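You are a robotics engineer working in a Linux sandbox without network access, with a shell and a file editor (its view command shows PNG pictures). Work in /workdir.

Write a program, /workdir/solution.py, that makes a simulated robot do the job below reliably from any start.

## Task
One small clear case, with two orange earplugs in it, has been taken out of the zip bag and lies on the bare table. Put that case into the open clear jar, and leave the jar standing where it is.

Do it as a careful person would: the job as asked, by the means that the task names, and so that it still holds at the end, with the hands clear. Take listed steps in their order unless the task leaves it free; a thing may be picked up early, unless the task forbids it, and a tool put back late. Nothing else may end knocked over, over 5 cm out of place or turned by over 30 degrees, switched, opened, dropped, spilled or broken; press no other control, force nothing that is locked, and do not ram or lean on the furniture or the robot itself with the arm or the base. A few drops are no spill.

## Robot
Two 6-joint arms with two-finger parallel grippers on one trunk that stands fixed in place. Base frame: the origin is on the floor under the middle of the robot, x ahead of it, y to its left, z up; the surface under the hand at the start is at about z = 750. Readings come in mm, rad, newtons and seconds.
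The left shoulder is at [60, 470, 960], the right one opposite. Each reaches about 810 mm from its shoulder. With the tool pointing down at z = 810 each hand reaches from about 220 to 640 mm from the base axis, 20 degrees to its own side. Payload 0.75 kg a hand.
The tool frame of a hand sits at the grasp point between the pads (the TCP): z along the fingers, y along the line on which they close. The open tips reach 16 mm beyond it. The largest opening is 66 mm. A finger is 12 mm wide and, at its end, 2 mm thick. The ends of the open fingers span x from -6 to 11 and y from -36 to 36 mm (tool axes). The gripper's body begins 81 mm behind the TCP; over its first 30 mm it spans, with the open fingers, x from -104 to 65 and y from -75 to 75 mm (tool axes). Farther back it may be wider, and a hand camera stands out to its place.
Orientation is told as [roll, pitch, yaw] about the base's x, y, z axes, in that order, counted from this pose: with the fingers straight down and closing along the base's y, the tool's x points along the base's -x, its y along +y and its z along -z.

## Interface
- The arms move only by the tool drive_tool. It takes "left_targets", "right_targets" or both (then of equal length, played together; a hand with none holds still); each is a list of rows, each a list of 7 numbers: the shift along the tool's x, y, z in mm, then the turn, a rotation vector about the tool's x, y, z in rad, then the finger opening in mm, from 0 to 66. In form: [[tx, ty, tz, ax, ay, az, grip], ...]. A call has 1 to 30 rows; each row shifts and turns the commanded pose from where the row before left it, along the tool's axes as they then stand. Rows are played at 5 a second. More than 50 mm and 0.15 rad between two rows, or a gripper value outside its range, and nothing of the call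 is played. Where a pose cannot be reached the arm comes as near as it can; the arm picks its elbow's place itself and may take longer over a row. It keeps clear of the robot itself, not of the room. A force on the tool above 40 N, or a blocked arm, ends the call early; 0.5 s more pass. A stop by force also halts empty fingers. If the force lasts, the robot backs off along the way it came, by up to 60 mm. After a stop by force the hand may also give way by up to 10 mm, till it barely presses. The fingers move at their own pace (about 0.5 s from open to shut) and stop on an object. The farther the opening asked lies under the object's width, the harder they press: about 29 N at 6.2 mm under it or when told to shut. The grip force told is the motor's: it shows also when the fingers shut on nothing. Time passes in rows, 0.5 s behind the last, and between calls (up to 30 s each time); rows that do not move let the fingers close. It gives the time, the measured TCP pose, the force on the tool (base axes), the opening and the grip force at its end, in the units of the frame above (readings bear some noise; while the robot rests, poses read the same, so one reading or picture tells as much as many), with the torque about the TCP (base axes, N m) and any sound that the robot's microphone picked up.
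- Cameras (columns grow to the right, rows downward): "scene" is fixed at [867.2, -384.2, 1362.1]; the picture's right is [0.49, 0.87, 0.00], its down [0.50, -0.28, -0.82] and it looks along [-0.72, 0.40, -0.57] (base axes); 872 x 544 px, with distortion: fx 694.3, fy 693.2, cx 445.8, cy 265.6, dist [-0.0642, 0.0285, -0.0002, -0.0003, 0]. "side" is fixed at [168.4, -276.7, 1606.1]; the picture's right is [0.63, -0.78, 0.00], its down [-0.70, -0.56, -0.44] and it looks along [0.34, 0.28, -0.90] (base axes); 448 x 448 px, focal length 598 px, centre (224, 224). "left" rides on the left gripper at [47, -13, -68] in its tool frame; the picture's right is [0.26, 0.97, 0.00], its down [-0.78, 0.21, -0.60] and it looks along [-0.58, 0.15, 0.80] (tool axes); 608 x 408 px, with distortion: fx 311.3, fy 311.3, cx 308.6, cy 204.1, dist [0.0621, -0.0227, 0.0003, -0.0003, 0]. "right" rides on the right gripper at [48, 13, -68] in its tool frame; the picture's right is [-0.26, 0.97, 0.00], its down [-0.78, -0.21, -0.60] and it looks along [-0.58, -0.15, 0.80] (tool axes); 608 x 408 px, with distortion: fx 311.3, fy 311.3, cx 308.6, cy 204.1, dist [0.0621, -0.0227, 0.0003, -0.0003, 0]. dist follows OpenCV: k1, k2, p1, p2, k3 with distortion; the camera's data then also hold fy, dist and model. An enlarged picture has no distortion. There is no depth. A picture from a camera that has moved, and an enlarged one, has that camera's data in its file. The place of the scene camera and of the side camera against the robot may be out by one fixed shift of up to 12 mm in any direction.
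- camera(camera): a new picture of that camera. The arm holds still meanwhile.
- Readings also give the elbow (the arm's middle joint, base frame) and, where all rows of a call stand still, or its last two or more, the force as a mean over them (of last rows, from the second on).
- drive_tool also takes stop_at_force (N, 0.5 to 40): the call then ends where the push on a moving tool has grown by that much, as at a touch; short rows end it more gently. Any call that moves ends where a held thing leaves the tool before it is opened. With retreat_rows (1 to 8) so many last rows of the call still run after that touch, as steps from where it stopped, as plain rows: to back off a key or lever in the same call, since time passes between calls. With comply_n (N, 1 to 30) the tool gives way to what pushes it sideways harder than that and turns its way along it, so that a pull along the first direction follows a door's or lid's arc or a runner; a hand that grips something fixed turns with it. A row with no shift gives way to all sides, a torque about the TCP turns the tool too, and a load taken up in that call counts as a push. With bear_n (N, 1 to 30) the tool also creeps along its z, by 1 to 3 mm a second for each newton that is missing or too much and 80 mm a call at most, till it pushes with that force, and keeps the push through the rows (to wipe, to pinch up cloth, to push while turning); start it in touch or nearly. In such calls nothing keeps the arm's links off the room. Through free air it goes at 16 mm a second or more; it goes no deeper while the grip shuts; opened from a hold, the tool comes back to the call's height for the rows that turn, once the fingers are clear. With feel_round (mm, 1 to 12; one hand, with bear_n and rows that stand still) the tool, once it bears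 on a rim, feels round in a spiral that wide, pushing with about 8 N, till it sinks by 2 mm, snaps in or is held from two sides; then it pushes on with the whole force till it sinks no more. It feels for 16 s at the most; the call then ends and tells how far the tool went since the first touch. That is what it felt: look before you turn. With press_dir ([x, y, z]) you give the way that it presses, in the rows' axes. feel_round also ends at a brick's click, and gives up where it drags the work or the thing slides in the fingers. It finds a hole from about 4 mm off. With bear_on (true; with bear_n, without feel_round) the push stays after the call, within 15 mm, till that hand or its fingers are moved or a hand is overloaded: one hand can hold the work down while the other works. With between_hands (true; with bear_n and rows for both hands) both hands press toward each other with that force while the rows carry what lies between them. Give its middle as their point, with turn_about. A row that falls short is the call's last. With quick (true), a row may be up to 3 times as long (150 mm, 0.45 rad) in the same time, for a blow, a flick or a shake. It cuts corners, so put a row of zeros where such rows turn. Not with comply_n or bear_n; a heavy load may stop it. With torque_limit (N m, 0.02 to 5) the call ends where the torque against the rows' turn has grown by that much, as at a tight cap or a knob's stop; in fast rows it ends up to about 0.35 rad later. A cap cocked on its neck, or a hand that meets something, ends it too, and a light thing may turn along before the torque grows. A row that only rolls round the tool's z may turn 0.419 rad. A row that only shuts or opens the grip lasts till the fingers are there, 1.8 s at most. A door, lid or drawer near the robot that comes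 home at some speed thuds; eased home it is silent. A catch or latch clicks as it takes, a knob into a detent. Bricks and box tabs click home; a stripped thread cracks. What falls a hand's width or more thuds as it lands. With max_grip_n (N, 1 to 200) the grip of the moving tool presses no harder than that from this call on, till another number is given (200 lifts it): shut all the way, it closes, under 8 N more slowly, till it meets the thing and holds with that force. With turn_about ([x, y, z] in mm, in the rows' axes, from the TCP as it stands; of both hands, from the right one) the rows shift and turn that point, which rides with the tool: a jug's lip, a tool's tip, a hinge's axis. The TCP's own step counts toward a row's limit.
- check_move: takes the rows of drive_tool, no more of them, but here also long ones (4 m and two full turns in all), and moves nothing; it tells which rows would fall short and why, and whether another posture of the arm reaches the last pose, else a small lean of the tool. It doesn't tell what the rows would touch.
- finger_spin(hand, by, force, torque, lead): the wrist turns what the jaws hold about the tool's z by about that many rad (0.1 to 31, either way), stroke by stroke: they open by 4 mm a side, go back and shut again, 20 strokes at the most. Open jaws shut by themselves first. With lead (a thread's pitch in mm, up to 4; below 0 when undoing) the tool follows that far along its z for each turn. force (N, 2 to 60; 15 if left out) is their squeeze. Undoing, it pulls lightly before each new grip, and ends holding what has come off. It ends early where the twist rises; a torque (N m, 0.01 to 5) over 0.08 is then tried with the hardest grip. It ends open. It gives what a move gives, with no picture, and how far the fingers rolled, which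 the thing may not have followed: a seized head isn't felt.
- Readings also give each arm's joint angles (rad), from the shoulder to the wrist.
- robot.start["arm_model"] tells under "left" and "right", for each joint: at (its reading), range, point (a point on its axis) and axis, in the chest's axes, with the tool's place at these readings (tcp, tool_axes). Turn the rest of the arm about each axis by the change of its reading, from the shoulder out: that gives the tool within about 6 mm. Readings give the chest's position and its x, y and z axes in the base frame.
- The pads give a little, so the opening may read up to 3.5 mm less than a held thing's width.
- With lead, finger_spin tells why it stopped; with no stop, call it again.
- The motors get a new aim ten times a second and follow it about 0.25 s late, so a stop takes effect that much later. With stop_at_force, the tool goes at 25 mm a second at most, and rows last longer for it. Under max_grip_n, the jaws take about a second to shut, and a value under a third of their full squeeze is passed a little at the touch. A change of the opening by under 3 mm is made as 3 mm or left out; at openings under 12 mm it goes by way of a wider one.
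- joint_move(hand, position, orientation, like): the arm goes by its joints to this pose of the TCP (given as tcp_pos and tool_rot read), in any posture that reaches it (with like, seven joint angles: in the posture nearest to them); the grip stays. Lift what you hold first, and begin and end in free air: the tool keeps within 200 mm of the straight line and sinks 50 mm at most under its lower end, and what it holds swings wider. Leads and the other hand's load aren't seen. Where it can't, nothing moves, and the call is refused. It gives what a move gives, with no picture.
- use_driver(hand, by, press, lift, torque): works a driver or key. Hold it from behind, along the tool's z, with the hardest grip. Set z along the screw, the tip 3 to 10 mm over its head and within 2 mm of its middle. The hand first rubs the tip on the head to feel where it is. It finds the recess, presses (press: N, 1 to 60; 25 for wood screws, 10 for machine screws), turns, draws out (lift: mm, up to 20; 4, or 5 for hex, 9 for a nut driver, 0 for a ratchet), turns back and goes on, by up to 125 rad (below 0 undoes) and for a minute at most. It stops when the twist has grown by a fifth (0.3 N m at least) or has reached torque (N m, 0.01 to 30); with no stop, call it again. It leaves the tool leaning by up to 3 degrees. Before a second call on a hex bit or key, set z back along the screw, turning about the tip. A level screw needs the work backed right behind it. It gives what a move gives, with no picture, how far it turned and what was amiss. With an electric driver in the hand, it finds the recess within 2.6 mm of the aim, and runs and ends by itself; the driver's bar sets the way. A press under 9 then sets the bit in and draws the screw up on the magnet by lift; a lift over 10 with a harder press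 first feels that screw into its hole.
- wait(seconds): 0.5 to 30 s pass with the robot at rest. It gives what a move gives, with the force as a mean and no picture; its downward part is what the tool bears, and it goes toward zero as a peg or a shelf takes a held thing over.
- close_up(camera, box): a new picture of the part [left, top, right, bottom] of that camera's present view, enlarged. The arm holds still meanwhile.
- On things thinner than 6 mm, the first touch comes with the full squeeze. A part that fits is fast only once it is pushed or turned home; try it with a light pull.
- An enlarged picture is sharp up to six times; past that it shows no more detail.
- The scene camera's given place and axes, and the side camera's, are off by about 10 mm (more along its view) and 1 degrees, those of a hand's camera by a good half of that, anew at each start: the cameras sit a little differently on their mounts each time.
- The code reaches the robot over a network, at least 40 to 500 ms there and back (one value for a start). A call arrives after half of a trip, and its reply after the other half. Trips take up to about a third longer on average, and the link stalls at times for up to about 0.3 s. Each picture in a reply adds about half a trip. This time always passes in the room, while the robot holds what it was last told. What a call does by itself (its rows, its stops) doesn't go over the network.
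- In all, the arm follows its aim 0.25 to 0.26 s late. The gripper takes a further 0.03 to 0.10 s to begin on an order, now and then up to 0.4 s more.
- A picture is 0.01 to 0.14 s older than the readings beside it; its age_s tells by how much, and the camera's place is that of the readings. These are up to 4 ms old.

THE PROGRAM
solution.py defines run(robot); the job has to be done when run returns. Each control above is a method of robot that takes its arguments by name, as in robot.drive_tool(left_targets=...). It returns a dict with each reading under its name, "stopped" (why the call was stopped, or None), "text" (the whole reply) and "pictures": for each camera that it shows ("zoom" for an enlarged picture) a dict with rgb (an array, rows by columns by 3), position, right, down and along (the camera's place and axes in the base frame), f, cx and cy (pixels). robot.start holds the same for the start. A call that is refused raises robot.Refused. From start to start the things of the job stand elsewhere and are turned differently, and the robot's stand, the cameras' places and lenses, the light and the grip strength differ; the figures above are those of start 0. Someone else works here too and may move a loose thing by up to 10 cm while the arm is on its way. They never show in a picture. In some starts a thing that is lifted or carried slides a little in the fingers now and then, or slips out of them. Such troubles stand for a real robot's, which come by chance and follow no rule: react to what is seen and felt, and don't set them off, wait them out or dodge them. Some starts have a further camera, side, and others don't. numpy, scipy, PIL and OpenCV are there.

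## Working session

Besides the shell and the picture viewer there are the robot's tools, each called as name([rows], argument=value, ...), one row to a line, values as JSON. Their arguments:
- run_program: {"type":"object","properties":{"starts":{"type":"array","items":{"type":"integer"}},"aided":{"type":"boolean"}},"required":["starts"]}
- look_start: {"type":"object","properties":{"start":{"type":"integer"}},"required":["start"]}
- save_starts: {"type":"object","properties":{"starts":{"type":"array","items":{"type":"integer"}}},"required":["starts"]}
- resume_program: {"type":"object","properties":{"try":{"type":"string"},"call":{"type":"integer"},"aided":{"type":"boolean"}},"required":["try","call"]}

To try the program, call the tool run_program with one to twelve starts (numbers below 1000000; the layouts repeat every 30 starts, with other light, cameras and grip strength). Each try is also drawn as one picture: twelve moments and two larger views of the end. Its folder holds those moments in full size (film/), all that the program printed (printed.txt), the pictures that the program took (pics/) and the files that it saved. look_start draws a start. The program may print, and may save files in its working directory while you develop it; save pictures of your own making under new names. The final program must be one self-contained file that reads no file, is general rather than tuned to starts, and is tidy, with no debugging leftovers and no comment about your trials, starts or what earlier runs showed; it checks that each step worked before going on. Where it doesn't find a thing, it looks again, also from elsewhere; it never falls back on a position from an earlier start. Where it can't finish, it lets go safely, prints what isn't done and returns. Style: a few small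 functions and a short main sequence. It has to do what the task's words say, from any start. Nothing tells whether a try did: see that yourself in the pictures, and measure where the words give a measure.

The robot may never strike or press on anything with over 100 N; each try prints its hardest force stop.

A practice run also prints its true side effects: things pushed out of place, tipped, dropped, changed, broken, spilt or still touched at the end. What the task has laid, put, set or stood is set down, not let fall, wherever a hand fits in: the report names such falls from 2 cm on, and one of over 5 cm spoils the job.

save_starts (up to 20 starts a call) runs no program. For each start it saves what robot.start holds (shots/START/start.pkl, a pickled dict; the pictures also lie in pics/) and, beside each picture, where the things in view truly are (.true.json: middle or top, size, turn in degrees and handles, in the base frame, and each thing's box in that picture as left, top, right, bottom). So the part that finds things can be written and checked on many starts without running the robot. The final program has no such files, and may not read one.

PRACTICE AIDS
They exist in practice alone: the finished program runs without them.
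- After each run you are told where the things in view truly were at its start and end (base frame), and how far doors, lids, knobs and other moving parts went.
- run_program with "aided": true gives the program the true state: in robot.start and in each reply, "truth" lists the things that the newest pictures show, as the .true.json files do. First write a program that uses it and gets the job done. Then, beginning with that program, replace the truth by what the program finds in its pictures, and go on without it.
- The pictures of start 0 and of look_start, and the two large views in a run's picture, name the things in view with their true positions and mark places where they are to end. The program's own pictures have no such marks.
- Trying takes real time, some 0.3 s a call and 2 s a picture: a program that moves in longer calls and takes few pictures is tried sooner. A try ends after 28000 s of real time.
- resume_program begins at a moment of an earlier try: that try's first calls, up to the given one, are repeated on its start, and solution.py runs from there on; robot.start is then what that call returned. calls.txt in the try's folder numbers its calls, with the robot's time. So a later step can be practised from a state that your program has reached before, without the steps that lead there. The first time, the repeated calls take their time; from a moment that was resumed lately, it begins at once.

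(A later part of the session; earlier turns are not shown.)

View /workdir/dev/m.png

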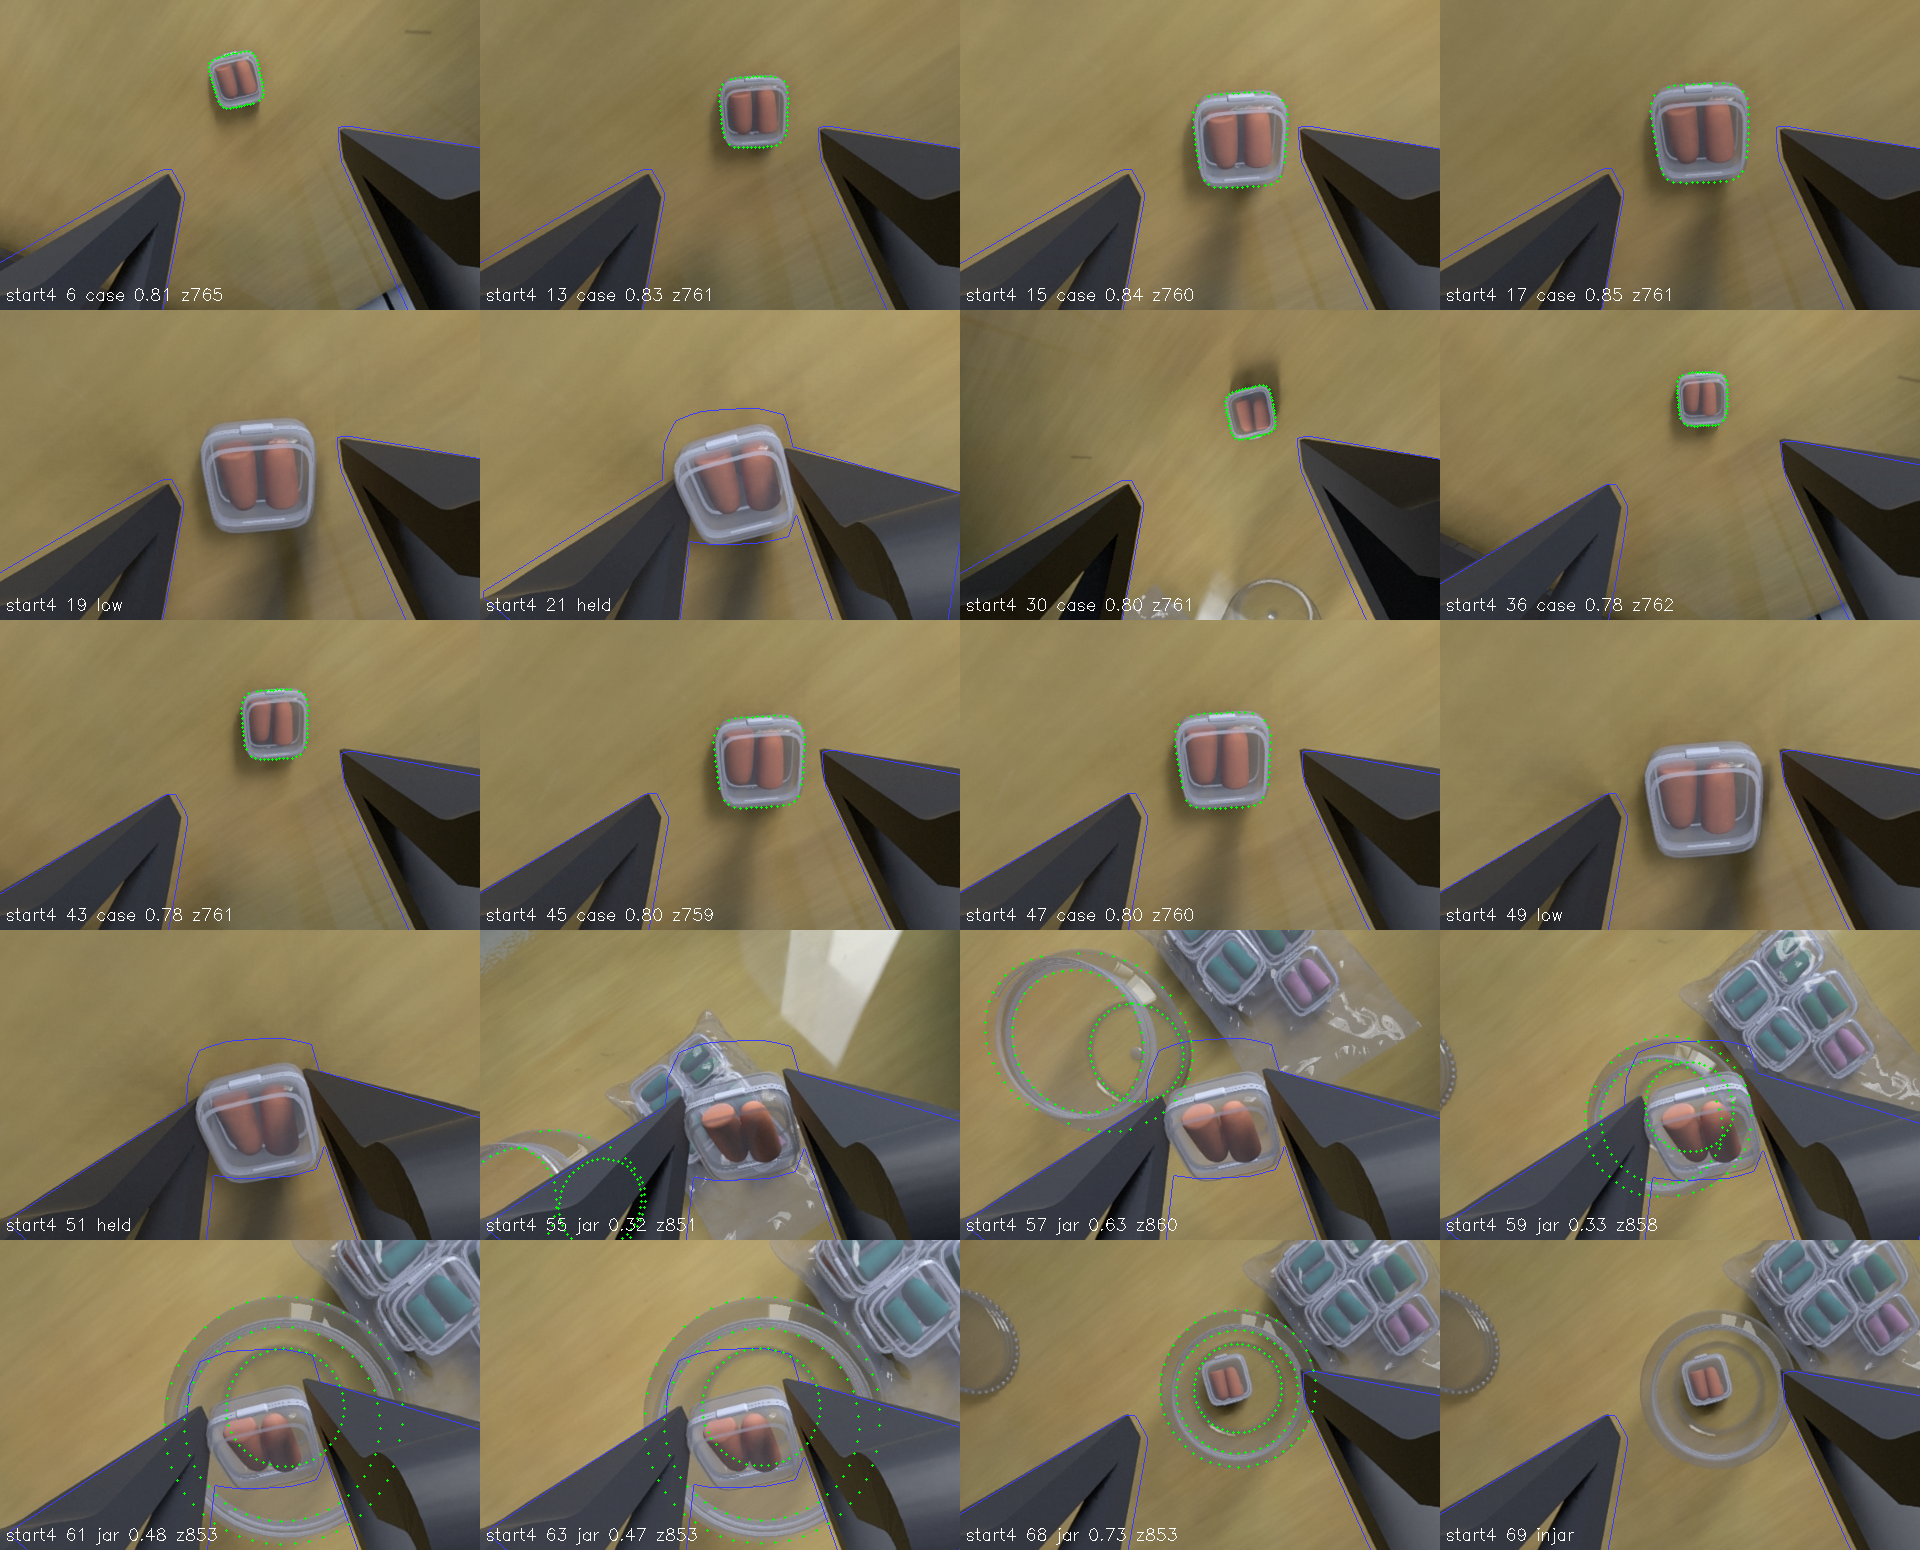

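```bash
cd /workdir/dev && cat build.sh && cat trailer.py && cat inject.py && wc -l main.py
```

```text
#!/bin/sh
cd /workdir/dev
if [ "$1" = final ]; then grep -v '# DBG$' main.py > ../solution.py; else cat main.py trailer.py > ../solution.py; fi


import pickle
LOG = []
def note(tag, *a):
    LOG.append((tag, a))
    r = lambda x: np.round(np.asarray(x, float), 2).tolist()
    if tag in ('case', 'jar'): s = f'{tag} {r(a[0])} q={a[1]:.2f}'
    elif tag == 'move':
        n = 'left' if np.linalg.norm(np.subtract(a[2]['left_tcp_pos'], a[0])) < np.linalg.norm(np.subtract(a[2]['right_tcp_pos'], a[0])) else 'right'
        extra = [l for l in a[2]['text'].split('\n') if not l.startswith(('left', 'right', 'chest', 'time'))]
        s = f"move t={a[2]['time']} {np.round(a[0])} off={np.round(a[2][n+'_tcp_pos']-a[0],1)} w={a[2][n+'_grip_width']} F={a[2][n+'_ft_force']} {a[2]['stopped'] or ''} {extra or ''}"
    elif tag in ('plan', 'injar'): s = f'{tag} {[x for x in a if not isinstance(x, dict)]}'
    else: s = tag + ' ' + ' '.join(str(x) for x in a if not isinstance(x, dict))
    open('trace.txt', 'a').write(s + '\n')
_run = run
def run(robot):
    try: _run(robot)
    finally: pickle.dump(LOG, open('log.pkl', 'wb'))


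# practice only: wrong or missing findings, to run the recovery paths
_find_case, _find_jar, _spot, _run2 = find_case, find_jar, spot, run
ST = dict(mode=None, n={}, arm=None)
def count(k):
    ST['n'][k] = ST['n'].get(k, 0) + 1
    return ST['n'][k]
def spot(view, find, height):
    what = 'case' if height == CASE_Z else 'jar'
    if ST['mode'] == 'sweep': return None
    f = _spot(view, find, height)
    if f is not None and ST['mode'] and ST['mode'].startswith(what + '_off') and count('off') == 1:
        a = np.radians(float(ST['mode'].split(':')[1])); f[:2] += 100 * np.array([np.cos(a), np.sin(a)])
        if what == 'case': f[3] += .6
    return f
def find_case(view, near, radius):
    if ST['mode'] == 'late' and radius == 40 and count('late') == 2: return None
    return _find_case(view, near, radius)
def find_jar(view, near, radius):
    if ST['mode'] == 'nojar' and any(t == 'held' for t, _ in LOG): return None
    if ST['mode'] == 'unsure' and radius == 20: return None
    return _find_jar(view, near, radius)
def run(robot):
    c = min((t for t in robot.start['truth'] if t['name'] == 'earplug case'), key=lambda t: t['centre'][0])['centre']
    ST['mode'] = MODES[min(MODES, key=lambda k: apart(k, c))]
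    print('mode', ST['mode'])
    _run2(robot)
MODES = {(421, -247): 'sweep', (402, -210): 'case_off:0', (459, -280): 'case_off:120', (450, -207): 'jar_off:30',
         (385, -249): 'jar_off:270', (426, -251): 'nojar', (456, -276): 'unsure', (405, -71): 'late', (537, -151): 'sweep'}
607 main.py
```

```bash
cd /workdir/dev && cat -n main.py | sed -n 1,290p
```

```text
     1	"""Put the loose earplug case into the open jar.
     2	
     3	The fixed cameras give rough places. The hand camera, set against the fingers that it sees,
     4	guides the last of each approach. Lengths are in mm, angles in rad.
     5	"""
     6	from itertools import chain
     7	
     8	import cv2
     9	import numpy as np
    10	from scipy.ndimage import map_coordinates, maximum_filter
    11	from scipy.spatial.transform import Rotation
    12	
    13	TABLE = 750.
    14	CASE_Z, RIM_Z = TABLE + 8, TABLE + 100      # heights of the case's middle and of the jar's rim
    15	UP = np.array([0., 0., 1.])
    16	FINGERS_DOWN = np.diag([-1., 1., -1.])
    17	TIPS = np.array([0., 0., 16.])              # middle of the fingertips in the tool's axes
    18	MAX_TWIST = 2.75                            # of the wrist, either way
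    19	MAX_STRETCH = 575.                          # shoulder to wrist; a straighter arm moves jerkily
    20	MAX_LAG = 10.                               # the arm stays farther above its aim only when it bears
    21	OPEN, GRIP_N = 58., 20.
    22	
    23	# Shapes as rings of (half width, height): the case's about its middle, the jar's from its rim.
    24	CASE_WALL, CASE_SEAMS = ((16, -8), (17.8, 2), (15.8, 10)), ((17, 3), (15.2, 9.2))
    25	JAR_WALL = ((40, -98), (44, -87), (48, -70), (49.8, -50), (49.5, -37), (45, -24), (36, 0))
    26	JAR_MOUTH, JAR_NECK, JAR_FOOT = ((34.7, -6), (34.7, -15)), (36.8, -14.5), (36.5, -99)
    27	CIRCLE = np.exp(2j * np.pi * np.arange(48) / 48)
    28	SQUARE = CIRCLE / (abs(CIRCLE.real) ** 5 + abs(CIRCLE.imag) ** 5) ** .2
    29	
    30	# Weights on log(R, G, B): clear plastic is greyer than the wood, the plugs are redder.
    31	GREY, RED, NOT_FINGER = (-.5, -.5, 1), (1, -1, 0), (1, 0, -.6)
    32	
    33	
    34	# ---------------------------------------------------------------- pictures
    35	
    36	def grid(*axes):
    37	    return np.stack(np.meshgrid(*axes, indexing='ij'), -1).reshape(-1, len(axes))
    38	
    39	
    40	def project(view, points):
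    41	    d = points - view['position']
    42	    depth = np.maximum(d @ view['along'], 1.)
    43	    x, y = d @ view['right'] / depth, d @ view['down'] / depth
    44	    k1, k2 = view.get('dist', (0, 0))[:2]
    45	    r2 = np.minimum(x * x + y * y, 2.)
    46	    k = 1 + k1 * r2 + k2 * r2 * r2
    47	    return np.stack([view['cx'] + view['f'] * x * k, view['cy'] + view.get('fy', view['f']) * y * k], -1)
    48	
    49	
    50	def pixels_per_mm(view, point):
    51	    return view['f'] / max((point - view['position']) @ view['along'], 50.)
    52	
    53	
    54	def sight_line(view, point):
    55	    """The step along the line of sight that goes 1 mm down."""
    56	    ray = point - view['position']
    57	    return ray / -ray[2]
    58	
    59	
    60	def tint(view, weights, blur):
    61	    """One colour feature of the picture; NaN where the hand or its load is in the way."""
    62	    image = np.log(view['rgb'].astype(np.float32) + 12) @ np.float32(weights)
    63	    return np.where(view.get('hidden', False), np.nan, cv2.GaussianBlur(image, (0, 0), max(blur, .7)))
    64	
    65	
    66	def sample(image, uv):
    67	    return map_coordinates(image, [uv[..., 1], uv[..., 0]], order=1, cval=np.nan)
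    68	
    69	
    70	def seen_mean(values):
    71	    return np.nansum(values, -1, keepdims=True) / np.isfinite(values).sum(-1, keepdims=True).clip(1)
    72	
    73	
    74	def vote(contrast, full):
    75	    """Mean evidence along a contour, from -1 to 1; unseen points abstain."""
    76	    return np.nan_to_num(np.tanh(contrast / full)).mean(-1)
    77	
    78	
    79	def normals(uv):
    80	    along = np.gradient(uv, axis=-2)
    81	    return along[..., ::-1] * [-1, 1] / (np.linalg.norm(along, axis=-1, keepdims=True) + 1e-9)
    82	
    83	
    84	def outline(rings, side=1):
    85	    """The outer (side 1) or inner (side -1) outline of a stack of projected rings, and its normals."""
    86	    rings = np.stack(rings)
    87	    out = side * normals(rings[len(rings) // 2])
    88	    return np.take_along_axis(rings, (rings * out).sum(-1).argmax(0)[None, ..., None], 0)[0], out
    89	
    90	
    91	def drop(image, uv, out, gap):
    92	    """How far the image falls across a contour, along its normals."""
    93	    return sample(image, uv - gap * out) - sample(image, uv + gap * out)
    94	
    95	
    96	def ridge(image, uv, gap):
    97	    """How far the image stands higher on a contour than on both sides of it."""
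    98	    out = gap * normals(uv)
    99	    outer, inner = sample(image, uv + out), sample(image, uv - out)
   100	    return sample(image, uv) - (outer + inner) / 2 - .15 * abs(outer - inner)
   101	
   102	
   103	def climb(score, best, spans):
   104	    """Raise the score by drawing ever closer about the best poses so far."""
   105	    random, spread = np.random.default_rng(0), spans.T @ spans
   106	    for _ in range(12):
   107	        tries = random.multivariate_normal(best, spread, 200)
   108	        top = tries[np.argsort(-score(tries))[:20]]
   109	        best, spread = top.mean(0), .8 * (top - best).T @ (top - best) / len(top) + .2 * spread
   110	    return score(best[None])[0], best
   111	
   112	
   113	def best_fit(rough, fine, tries, spans, count):
   114	    """Rank the tries by the rough score, refine a few unlike ones, and give (score, pose) of the best."""
   115	    scores = np.concatenate([rough(part) for part in np.array_split(tries, len(tries) // 2000 + 1)])
   116	    fits = []
   117	    for _ in range(count):
   118	        pose = tries[scores.argmax()]
   119	        scores[np.linalg.norm((tries - pose) @ np.linalg.inv(spans), axis=1) < 3.5] = -np.inf
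   120	        fits.append(climb(fine, pose, spans))
   121	    return max(fits, key=lambda fit: fit[0])
   122	
   123	
   124	# ---------------------------------------------------------------- the hand in its own camera
   125	
   126	def finger_edges(width, side, back):
   127	    """A finger's four long edges in the tool's axes, at these distances back from its tip."""
   128	    near, far = 4.9 + .2 * back, -4.9 - .356 * back
   129	    inner, outer = width / 2 + .094 * back, width / 2 + 2 + np.minimum(.445 * back, 23)
   130	    return np.array([np.c_[x, side * y, TIPS[2] - back]
   131	                     for x, y in ((near, outer), (near, inner), (far, inner), (far, outer))])
   132	
   133	
   134	def fit_mount(view, pos, rot, width):
   135	    """(Score, how far the hand camera sits from its given place in the tool's axes), from the fingers."""
   136	    lines = []
   137	    for side in (-1, 1):
   138	        edges = finger_edges(width, side, np.linspace(0, 30, 8))
   139	        end = np.linspace(edges[1, 0], edges[2, 0], 10)[1:-1]
   140	        lines += [line[::side] for line in (edges[0, ::-1], end, edges[2])]
   141	
   142	    def scorer(blur):
   143	        image = tint(view, NOT_FINGER, blur)
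   144	
   145	        def score(shifts):
   146	            uv = project(view, (np.array(lines) - shifts[:, None, None]) @ rot.T + pos)
   147	            return vote(-drop(image, uv, normals(uv), 1.5 * blur), .3).mean(-1)
   148	        return score
   149	
   150	    axes = np.array([view['right'], view['down'], 2 * view['along']]) @ rot
   151	    return best_fit(scorer(4), scorer(1.5), grid(*[np.linspace(-15, 15, 21)] * 3) @ axes, axes, 1)
   152	
   153	
   154	def shadow_of(view, solids):
   155	    """The pixels that these convex solids cover."""
   156	    mask = np.zeros(view['rgb'].shape[:2], np.uint8)
   157	    for corners in solids:
   158	        uv = project(view, np.linspace(corners[None], corners[:, None], 6).reshape(-1, 3))
   159	        cv2.fillConvexPoly(mask, cv2.convexHull(np.clip(uv, -3000, 3000).astype(np.int32)), 1)
   160	    return cv2.dilate(mask, np.ones((7, 7))) > 0
   161	
   162	
   163	# ---------------------------------------------------------------- finding the case and the jar
   164	
   165	def case_points(poses, flat, height):
   166	    """Points of the case (complex x + iy, height) for poses of x, y, z, yaw."""
   167	    xy = poses[:, :1] + 1j * poses[:, 1:2] + np.exp(1j * poses[:, 3:4]) * flat
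   168	    return np.stack(np.broadcast_arrays(xy.real, xy.imag, poses[:, 2:3] + height), -1)
   169	
   170	
   171	def case_scorer(view, scale):
   172	    """Scores how much it looks like a clear square on the table with two orange plugs along its x."""
   173	    grey, red = tint(view, GREY, .3 * scale), tint(view, RED, .7 * scale)
   174	    length, gap = np.linspace(-7, 7, 5), max(1.2, .7 * scale)
   175	
   176	    def score(poses):
   177	        def pixels(flat, height):
   178	            return project(view, case_points(poses, flat, height))
   179	
   180	        uv, out = outline([pixels(half * SQUARE, z) for half, z in CASE_WALL])
   181	        edge = drop(grey, uv, out, gap)
   182	        seams = sum(vote(ridge(grey, pixels(half * SQUARE, z), 2 * gap), .15) for half, z in CASE_SEAMS)
   183	        shape = .3 * vote(edge, .08) + .3 * vote(edge, .4) + .2 * seams
   184	        plugs, between = pixels(np.r_[length + 5.6j, length - 5.6j], 0), pixels(np.r_[length, length], 0)
   185	        redder = sample(red, plugs) - seen_mean(sample(red, uv + 4 * gap * out))
   186	        less_grey = seen_mean(sample(grey, uv - gap * out)) - sample(grey, plugs)
   187	        orange = vote(np.minimum(redder, less_grey), .2)
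   188	        pair = vote(sample(red, plugs) - sample(red, between), .2)
   189	        return shape.clip(0) ** .75 * orange.clip(0) ** .25 + .1 * pair - ((poses[:, 2] - CASE_Z - 3) / 50) ** 2
   190	    return score
   191	
   192	
   193	def red_spots(view, near, radius):
   194	    """The few reddest case-sized spots on the table within radius of near."""
   195	    steps = np.arange(-radius, radius + 1, 4.)
   196	    spots = near + grid(steps, steps, [0])
   197	    red = tint(view, RED, 2 * pixels_per_mm(view, near))
   198	    top = np.nan_to_num(sample(red, project(view, spots)), nan=np.nanmedian(red)).reshape(len(steps), -1)
   199	    blob = cv2.GaussianBlur(top, (0, 0), 2) - cv2.GaussianBlur(top, (0, 0), 6)
   200	    peaks = np.flatnonzero((blob == maximum_filter(blob, 7)) & (blob > .02))
   201	    return spots[peaks[np.argsort(-blob.flat[peaks])][:6]]
   202	
   203	
   204	def find_case(view, near, radius):
   205	    """The case's x, y, z and yaw within radius of near, or None."""
   206	    fits, shifts = [], np.arange(-8, 9, 2.)
   207	    for spot in [near[:3], *red_spots(view, near[:3], radius)]:
   208	        scale, axes = pixels_per_mm(view, spot), np.eye(4)
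   209	        axes[2, :3] = sight_line(view, spot)
   210	        tries = np.r_[spot, 0] + grid(shifts, shifts, [-8, 0, 8], np.arange(18) * np.pi / 18) @ axes
   211	        fits.append(best_fit(case_scorer(view, 1.8 * scale), case_scorer(view, scale),
   212	                             tries, axes * np.c_[[1.5, 1.5, 4, .12]], 3))
   213	    quality, pose = max(fits, key=lambda fit: fit[0])
   214	    note('case', pose.copy(), quality, view)  # DBG
   215	    return pose if quality > .33 else None
   216	
   217	
   218	def jar_ring(view, poses, radius, height):
   219	    """Pixels of a ring of the jar for poses of its rim's x, y, z and its axis's two slopes."""
   220	    flat, slope = radius * CIRCLE, poses[:, 3:4] + 1j * poses[:, 4:5]
   221	    xy = poses[:, :1] + 1j * poses[:, 1:2] + flat + slope * height
   222	    return project(view, np.stack([xy.real, xy.imag, poses[:, 2:3] + height - (flat * slope.conj()).real], -1))
   223	
   224	
   225	def jar_scorer(view, scale):
   226	    """Scores how much the jar's mouth, wall, neck and foot show."""
   227	    grey, gap = tint(view, GREY, .55 * scale), max(1.2, 1.2 * scale)
   228	    weights = np.array([.35, .25, .15, .25])
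   229	
   230	    def score(poses):
   231	        contrasts = np.array([
   232	            drop(grey, *outline([jar_ring(view, poses, *ring) for ring in JAR_MOUTH], -1), gap) / .3,
   233	            drop(grey, *outline([jar_ring(view, poses, *ring) for ring in JAR_WALL]), gap) / .1,
   234	            ridge(grey, jar_ring(view, poses, *JAR_NECK), 2.5 * gap) / .25,
   235	            ridge(grey, jar_ring(view, poses, *JAR_FOOT), 1.7 * gap) / .12])
   236	        seen = weights @ np.isfinite(contrasts).mean(-1)
   237	        unlikely = 2 * (poses[:, 3:] ** 2).sum(1) + ((poses[:, 2] - RIM_Z) / 80) ** 2
   238	        return weights @ vote(contrasts, 1) / (.6 * seen + .4) - unlikely
   239	    return score
   240	
   241	
   242	def find_jar(view, near, radius):
   243	    """The middle of the jar's rim within radius of near, or None."""
   244	    scale, axes = pixels_per_mm(view, near), np.eye(5)
   245	    axes[2, :3] = sight_line(view, near)
   246	    steps = np.arange(-radius, radius + 1, 3. if scale > 1 else 4.)
   247	    tries = np.r_[near, 0, 0] + grid(steps, steps, np.arange(-14, 15, 7.) if scale > 1 else [0]) @ axes[:3]
   248	    size = np.array(view['rgb'].shape[1::-1])
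   249	    tries = tries[(abs(project(view, tries[:, :3]) - size / 2) < size / 2).all(1)]
   250	    if not len(tries):
   251	        return None
   252	    quality, pose = best_fit(jar_scorer(view, 2.2 * scale), jar_scorer(view, scale),
   253	                             tries, axes * np.c_[[2, 2, 5, .05, .05]], 5)
   254	    note('jar', pose.copy(), quality, view)  # DBG
   255	    return pose[:3] if quality > (.27 if scale > 1 else .42) else None
   256	
   257	
   258	# ---------------------------------------------------------------- the arm
   259	
   260	def tool_rotation(yaw, lean=0.):
   261	    """Fingers down, leaned about their closing line, then turned about the vertical."""
   262	    return Rotation.from_euler('yz', [lean, yaw]).as_matrix() @ FINGERS_DOWN
   263	
   264	
   265	def wrapped(angle, period=2 * np.pi):
   266	    return (angle + period / 2) % period - period / 2
   267	
   268	
   269	def apart(a, b):
   270	    """The level distance of two places."""
   271	    return np.hypot(a[0] - b[0], a[1] - b[1])
   272	
   273	
   274	class Arm:
   275	    """One arm, with where it is (pos, rot) and where it was told to be (aim_pos, aim_rot)."""
   276	
   277	    def __init__(self, robot, name):
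   278	        self.robot, self.name, self.sign = robot, name, 1 if name == 'left' else -1
   279	        self.shoulder = np.add(robot.start['arm_model'][name]['point'][1], robot.start['chest position'])
   280	        self.read(robot.start)
   281	        self.aim_pos, self.aim_rot, self.opening = self.pos, self.rot, OPEN
   282	        self.mount = (-1, np.zeros(3))      # the best fit_mount so far
   283	        self.load = None                    # corners of what it grips, in the tool's axes
   284	        self.taken_at = None                # the pose in which it gripped that
   285	
   286	    def read(self, reply):
   287	        self.pos = np.array(reply[self.name + '_tcp_pos'], float)
   288	        self.rot = Rotation.from_euler('xyz', reply[self.name + '_tool_rot']).as_matrix() @ FINGERS_DOWN
   289	        self.width = reply[self.name + '_grip_width']
   290	
```

```bash
cd /workdir/dev && cat -n main.py | sed -n 290,600p
```

```text
   290	
   291	    def bearing(self, pos):
   292	        return np.arctan2(pos[1] - self.shoulder[1], pos[0] - self.shoulder[0])
   293	
   294	    def stretch(self, pos, rot):
   295	        return np.linalg.norm(pos - 200 * rot[:, 2] - self.shoulder)
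   296	
   297	    def split(self, pos, rot):
   298	        """A pose as place, swing from the vertical and wrist twist, in which paths are straight."""
   299	        axis = np.cross(-UP, rot[:, 2])
   300	        swing = axis * np.arccos(np.clip(-rot[2, 2], -1, 1)) / max(np.linalg.norm(axis), 1e-9)
   301	        flat = Rotation.from_rotvec(-swing).as_matrix() @ rot @ FINGERS_DOWN
   302	        return np.r_[pos, swing, wrapped(np.arctan2(flat[1, 0], flat[0, 0]) - self.bearing(pos - 200 * rot[:, 2]))]
   303	
   304	    def join(self, parts):
   305	        pos, swing = parts[:3], Rotation.from_rotvec(parts[3:6]).as_matrix()
   306	        return pos, swing @ tool_rotation(parts[6] + self.bearing(pos + 200 * swing[:, 2]))
   307	
   308	    def move(self, pos=None, rot=None, opening=None, step=30., **options):
   309	        """Go to a pose in rows of at most step mm. False if the arm was stopped or fell short."""
   310	        self.opening = self.opening if opening is None else opening
   311	        start = self.split(self.aim_pos, self.aim_rot)
   312	        change = self.split(self.aim_pos if pos is None else pos, self.aim_rot if rot is None else rot) - start
   313	        travel = np.linalg.norm(change[:3])
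   314	        turn = np.linalg.norm(change[3:6]) + abs(change[6]) + travel / 250
   315	        count, rows = int(np.ceil(max(1, travel / step, turn / .135))), []
   316	        for k in range(1, count + 1):
   317	            pos, rot = self.join(start + change * k / count)
   318	            rows.append(np.r_[self.aim_rot.T @ (pos - self.aim_pos),
   319	                              Rotation.from_matrix(self.aim_rot.T @ rot).as_rotvec(), self.opening].tolist())
   320	            self.aim_pos, self.aim_rot = pos, rot
   321	        for k in range(0, count, 30):
   322	            reply = self.robot.drive_tool(**{self.name + '_targets': rows[k:k + 30]}, **options)
   323	            self.read(reply)
   324	            note('move', self.aim_pos, self.aim_rot, reply)  # DBG
   325	            if reply['stopped'] or 'out of reach' in reply['text']:
   326	                self.aim_pos, self.aim_rot = self.pos, self.rot
   327	                return False
   328	        return True
   329	
   330	    def creep(self, pos, rot=None, step=6.):
   331	        """A short slow move that makes up for how far the soft arm stands off its aim."""
   332	        lag = np.minimum(self.pos - self.aim_pos, MAX_LAG).clip(-MAX_LAG)
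   333	        return self.move(pos - lag, rot, step=step)
   334	
   335	    def lower(self, pos, rot):
   336	        """Creep down to a pose, and ease off where the tips bear on something. False if left too high."""
   337	        for _ in range(3):
   338	            if not self.creep(pos, rot, step=4) or np.linalg.norm(pos - self.pos) < 3.5:
   339	                break
   340	            if self.pos[2] - self.aim_pos[2] > MAX_LAG + 2:
   341	                self.move(np.r_[self.aim_pos[:2], self.pos[2] - 4])
   342	                break
   343	        return self.pos[2] - pos[2] < 8
   344	
   345	    def rise(self):
   346	        """Straight up, till the whole hand is well above the jar."""
   347	        missing = RIM_Z + 60 - self.pos[2]
   348	        return missing < 5 or self.move(self.aim_pos + (missing + 15) * UP, step=15)
   349	
   350	    def park(self):
   351	        self.rise()
   352	        self.move(np.array([300, 380 * self.sign, 1080.]), tool_rotation(0), step=45)
   353	
   354	    def let_go(self, opening=OPEN):
   355	        self.load = None
   356	        self.move(opening=opening)
   357	
   358	    def holds(self):
   359	        return self.load is not None and self.width > 12
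   360	
   361	    def look(self):
   362	        """A hand camera picture, its place set right and the fingers and their load masked."""
   363	        view = dict(self.robot.camera(camera=self.name)['pictures'][self.name])
   364	        if self.width > OPEN - 3:
   365	            self.mount = max(self.mount, fit_mount(view, self.pos, self.rot, self.width), key=lambda fit: fit[0])
   366	        view['position'] = view['position'] + self.rot @ self.mount[1]
   367	        solids = [finger_edges(self.width, side, np.array([0, 52.])).reshape(-1, 3) for side in (-1, 1)]
   368	        solids += [self.load] if self.holds() else []
   369	        view['hidden'] = shadow_of(view, [solid @ self.rot.T + self.pos for solid in solids])
   370	        view['tool'] = (self.pos, self.rot, self.mount)  # DBG
   371	        return view
   372	
   373	
   374	# ---------------------------------------------------------------- planning
   375	
   376	def hand_points():
   377	    """Points on the fingers, and on the rail and the housings, in the tool's axes."""
   378	    fingers = [finger_edges(OPEN, side, np.arange(0, 80, 8.)).reshape(-1, 3) for side in (-1, 1)]
   379	    plates = [grid(np.linspace(*xs, 4), np.linspace(-y, y, 7), [z])
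   380	              for xs, y, z in (((-26, 26), 75, -81), ((35, 65), 25, -62), ((-118, -30), 25, -81))]
   381	    return np.vstack(fingers), np.vstack(plates)
   382	
   383	
   384	def jar_gap(points, jar):
   385	    """The least distance of these points from the jar, below 0 inside it."""
   386	    radii, heights = np.transpose(JAR_WALL)
   387	    above = points[:, 2] - RIM_Z
   388	    beside = apart(points.T, jar) - np.interp(above, heights, radii)
   389	    return np.where(above > 0, np.hypot(beside.clip(0), above), beside).min()
   390	
   391	
   392	def grasp_point(case, rot):
   393	    """The TCP's place with the tips just above the table, either side of the case."""
   394	    return case[:3] + (TABLE + 4 + 5 * abs(rot[2, 0]) - CASE_Z) * UP - rot @ TIPS
   395	
   396	
   397	def plan_grasp(arm, case, jar):
   398	    """The tool rotation that takes the case by two sides, within reach and clear of the jar.
   399	
   400	    It prefers the sides without hinge or latch, and keeps the camera from facing the light ahead.
   401	    """
   402	    fingers, body = hand_points()
   403	
   404	    def rotation(quarter, skew, lean):
   405	        return tool_rotation(case[3] + quarter * np.pi / 2 + skew, lean)
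   406	
   407	    def cost(choice):
   408	        (quarter, skew, lean), rot = choice, rotation(*choice)
   409	        pos = grasp_point(np.r_[case[:2], CASE_Z], rot)
   410	        twist, stretch = abs(arm.split(pos, rot)[6]), arm.stretch(pos + 30 * UP, rot)
   411	        hand, bulk = np.vstack([fingers, body]) @ rot.T + pos, body @ rot.T + pos
   412	        gap = jar_gap(np.vstack([hand - back * rot[:, 2] for back in (0, 25, 50, 75)]), jar)
   413	        headroom = (bulk[:, 2] - np.where(bulk[:, 0] < 220, TABLE + 70, TABLE)).min()
   414	        limits = 1000 * (twist > MAX_TWIST or stretch > MAX_STRETCH + 25 or headroom < 22) + 15 * max(0, 15 - gap)
   415	        margins = 2 * max(0, 40 - gap) + max(0, 55 - headroom) + 2 * max(0, stretch - MAX_STRETCH + 10)
   416	        glare = 100 * max(0, rot[0] @ [-.58, .15 * arm.sign, .8] - .3)
   417	        return limits + margins + glare + 20 * abs(lean) + 80 * abs(skew) + 15 * (quarter % 2) - 2 * twist
   418	
   419	    choice = min(grid(range(4), np.linspace(-.4, .4, 5), np.radians(np.arange(-40, 41, 5))), key=cost)
   420	    note('plan', f'{choice[0]:.0f}s{choice[1]:.1f}', round(np.degrees(choice[2])), round(cost(choice)))  # DBG
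   421	    return rotation(*choice)
   422	
   423	
   424	def plan_view(arm, point, offset):
   425	    """A pose from which the point lies at offset in the tool's axes, and which reaches over it too.
   426	
   427	    The hand leans no more than it must, with its camera on the far side, where that looks down.
   428	    """
   429	    twist = np.copysign(MAX_TWIST, arm.split(arm.aim_pos, arm.aim_rot)[6])
   430	    for lean in np.radians(np.arange(51)):
   431	        rot = tool_rotation(arm.bearing(point) + twist, lean)
   432	        pos = point - rot @ offset
   433	        if arm.stretch(point + 40 * UP, rot) < MAX_STRETCH and arm.stretch(pos, rot) < MAX_STRETCH + 20:
   434	            break
   435	    return pos, rot
   436	
   437	
   438	# ---------------------------------------------------------------- the job
   439	
   440	def fixed_views(robot):
   441	    """A new picture from each fixed camera in turn."""
   442	    for name in ('side', 'scene'):
   443	        if name in robot.start['pictures']:
   444	            yield robot.camera(camera=name)['pictures'][name]
   445	
   446	
   447	def spot(view, find, height):
   448	    """Where a fixed camera shows a thing that is at this height, or None."""
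   449	    found = find(view, np.array([500, 0, height]), 400)
   450	    if found is not None:
   451	        found[:3] += (found[2] - height) * sight_line(view, found[:3])
   452	    return found
   453	
   454	
   455	def sightings(arm, find, height):
   456	    """Places where a thing shows: in the fixed cameras, then in the hand camera over the table."""
   457	    def sweep():
   458	        for x, y in ((520, 100), (400, 100), (400, 280), (520, 280), (600, 100), (480, -60)):
   459	            middle = np.array([x, arm.sign * y, height])
   460	            arm.move(*plan_view(arm, middle, [-15, 40 * arm.sign, RIM_Z + 160 - height]))
   461	            yield find(arm.look(), middle, 160)
   462	
   463	    finds = chain((spot(view, find, height) for view in fixed_views(arm.robot)), sweep())
   464	    return (found for found in finds if found is not None)
   465	
   466	
   467	def jar_beside(robot, case, jar):
   468	    """The jar's present place, from its offset to the case in one picture, where the camera's error cancels."""
   469	    for view in fixed_views(robot):
   470	        seen_jar = spot(view, find_jar, RIM_Z)
   471	        seen_case = None if seen_jar is None else spot(view, find_case, CASE_Z)
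   472	        if seen_case is not None:
   473	            return seen_jar + np.r_[(case - seen_case)[:2], 0]
   474	    return jar
   475	
   476	
   477	def hover(arm, case, jar):
   478	    """Go well above the case and measure it. Gives it and the grasp's rotation, or None."""
   479	    rot = plan_grasp(arm, case, jar)
   480	    for _ in range(4):
   481	        arm.move(grasp_point(case, rot) - rot @ [-15, 0, 160], rot, OPEN)
   482	        told, case = case, find_case(arm.look(), case, 140)
   483	        if case is None:
   484	            return None
   485	        jar = jar_beside(arm.robot, case, jar)
   486	        tried, rot = rot, plan_grasp(arm, case, jar)
   487	        if apart(case, told) < 45 and Rotation.from_matrix(tried.T @ rot).magnitude() < .5:
   488	            break
   489	    return case, rot
   490	
   491	
   492	def pick(arm, case, rot):
   493	    """Close in on the case with a look at each step, grip it and lift it."""
   494	    for back in (70, 28, 28, 28, 28):
   495	        if not arm.creep(grasp_point(case, rot) - back * rot[:, 2], rot, step=back / 5):
   496	            return False
   497	        told, case = case, find_case(arm.look(), case, 40)
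   498	        if case is None or apart(case, told) > 20:
   499	            return False
   500	        rot = Rotation.from_rotvec(wrapped(case[3] - told[3], np.pi / 2) * UP).as_matrix() @ rot
   501	        if back < 30 and np.hypot(*((grasp_point(case, rot) - arm.pos) @ rot)[:2]) < 7:
   502	            break
   503	    if not arm.lower(grasp_point(case, rot), rot):
   504	        return False
   505	    note('low', arm.look())  # DBG
   506	    if not (arm.move(opening=0, max_grip_n=GRIP_N) and 30 < arm.width < 41):
   507	        return False
   508	    corners = case_points(case[None], np.tile(18.5 * SQUARE[::3], 2), np.repeat([-8, 10], 16))[0]
   509	    arm.load = (corners - arm.pos) @ arm.rot - (case[:3] - arm.pos) @ arm.rot * [0, 1, 0]
   510	    arm.taken_at = arm.pos, rot
   511	    note('held', arm.look())  # DBG
   512	    arm.move(arm.aim_pos - 50 * rot[:, 2], step=8)
   513	    arm.rise()
   514	    return arm.holds()
   515	
   516	
   517	def sight_jar(arm, jar):
   518	    """From beside it, where the hand camera sees all of it, measure where the jar is."""
   519	    for _ in range(4):
   520	        arm.move(*plan_view(arm, jar, [8, 85 * arm.sign, 100]))
   521	        told, jar = jar, find_jar(arm.look(), jar, 120) if arm.holds() else None
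   522	        if jar is None or apart(jar, told) < 25:
   523	            break
   524	        jar[2] = RIM_Z
   525	    return jar
   526	
   527	
   528	def put(arm, jar):
   529	    """Bring the case into the jar's mouth with a look at each step, as deep as the fingers fit, and let go."""
   530	    rot = arm.aim_rot
   531	    for height, aside in ((48, 30), (28, 0), (15, 0), (15, 0), (15, 0)):
   532	        goal = np.r_[jar[:2], max(jar[2], RIM_Z) + height] - aside * arm.sign * rot[:, 1]
   533	        if not (arm.creep(goal, step=height / 4) and arm.holds()):
   534	            return False
   535	        jar = find_jar(arm.look(), jar, 18)
   536	        if jar is None:
   537	            return False
   538	        if height < 20 and apart(jar, arm.pos) < 7:
   539	            arm.let_go(arm.width + 7)
   540	            arm.move(opening=25)
   541	            arm.move(arm.aim_pos + 60 * UP - 20 * rot[:, 2], step=10)
   542	            return True
   543	    return False
   544	
   545	
   546	def lies_in_jar(arm, jar):
   547	    """Whether, from above the jar, orange shows on its floor."""
   548	    arm.let_go()
   549	    view = arm.look()
   550	    jar = find_jar(view, jar, 20)
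   551	    if jar is None:
   552	        return False
   553	    floor = np.r_[jar[:2], CASE_Z] + grid(*[np.arange(-32, 33, 4.)] * 2, [0])
   554	    red = tint(view, RED, 2 * pixels_per_mm(view, floor[0]))
   555	    inside = sample(red, project(view, floor[apart(floor.T, jar) <= 32])) - np.nanmedian(red)
   556	    note('injar', round(float((inside > .08).sum())), np.nanpercentile(inside, [20, 50, 95]).round(2).tolist(), view)  # DBG
   557	    return (inside > .08).sum() >= 6
   558	
   559	
   560	def fetch(arm, jar):
   561	    """Get the case into the hand. True also where it turns out to lie in the jar."""
   562	    for case in sightings(arm, find_case, CASE_Z):
   563	        if apart(case, jar) < 40:
   564	            return True
   565	        grasp = hover(arm, case, jar)
   566	        if grasp is not None and pick(arm, *grasp):
   567	            return True
   568	        arm.let_go()
   569	        arm.park()
   570	    return False
   571	
   572	
   573	def deliver(arm, known):
   574	    """Put the held case into the jar, looking for the jar anew where it is not found."""
   575	    for jar in chain([known], sightings(arm, find_jar, RIM_Z)):
   576	        jar = sight_jar(arm, jar)
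   577	        if jar is not None and put(arm, jar):
   578	            return lies_in_jar(arm, jar)
   579	        arm.rise()
   580	        if not arm.holds():
   581	            break
   582	    return False
   583	
   584	
   585	def set_back(arm):
   586	    """Lay a case that is still held where it was taken."""
   587	    pos, rot = arm.taken_at
   588	    arm.move(pos - 160 * rot[:, 2], rot)
   589	    arm.move(pos - 20 * rot[:, 2], step=12)
   590	    arm.lower(pos, rot)
   591	    arm.let_go()
   592	
   593	
   594	def run(robot):
   595	    Arm(robot, 'left').park()
   596	    arm, done = Arm(robot, 'right'), False
   597	    for _ in range(4):
   598	        arm.park()
   599	        jar = next(sightings(arm, find_jar, RIM_Z), None)
   600	        if jar is not None and (arm.holds() or fetch(arm, jar)):
```

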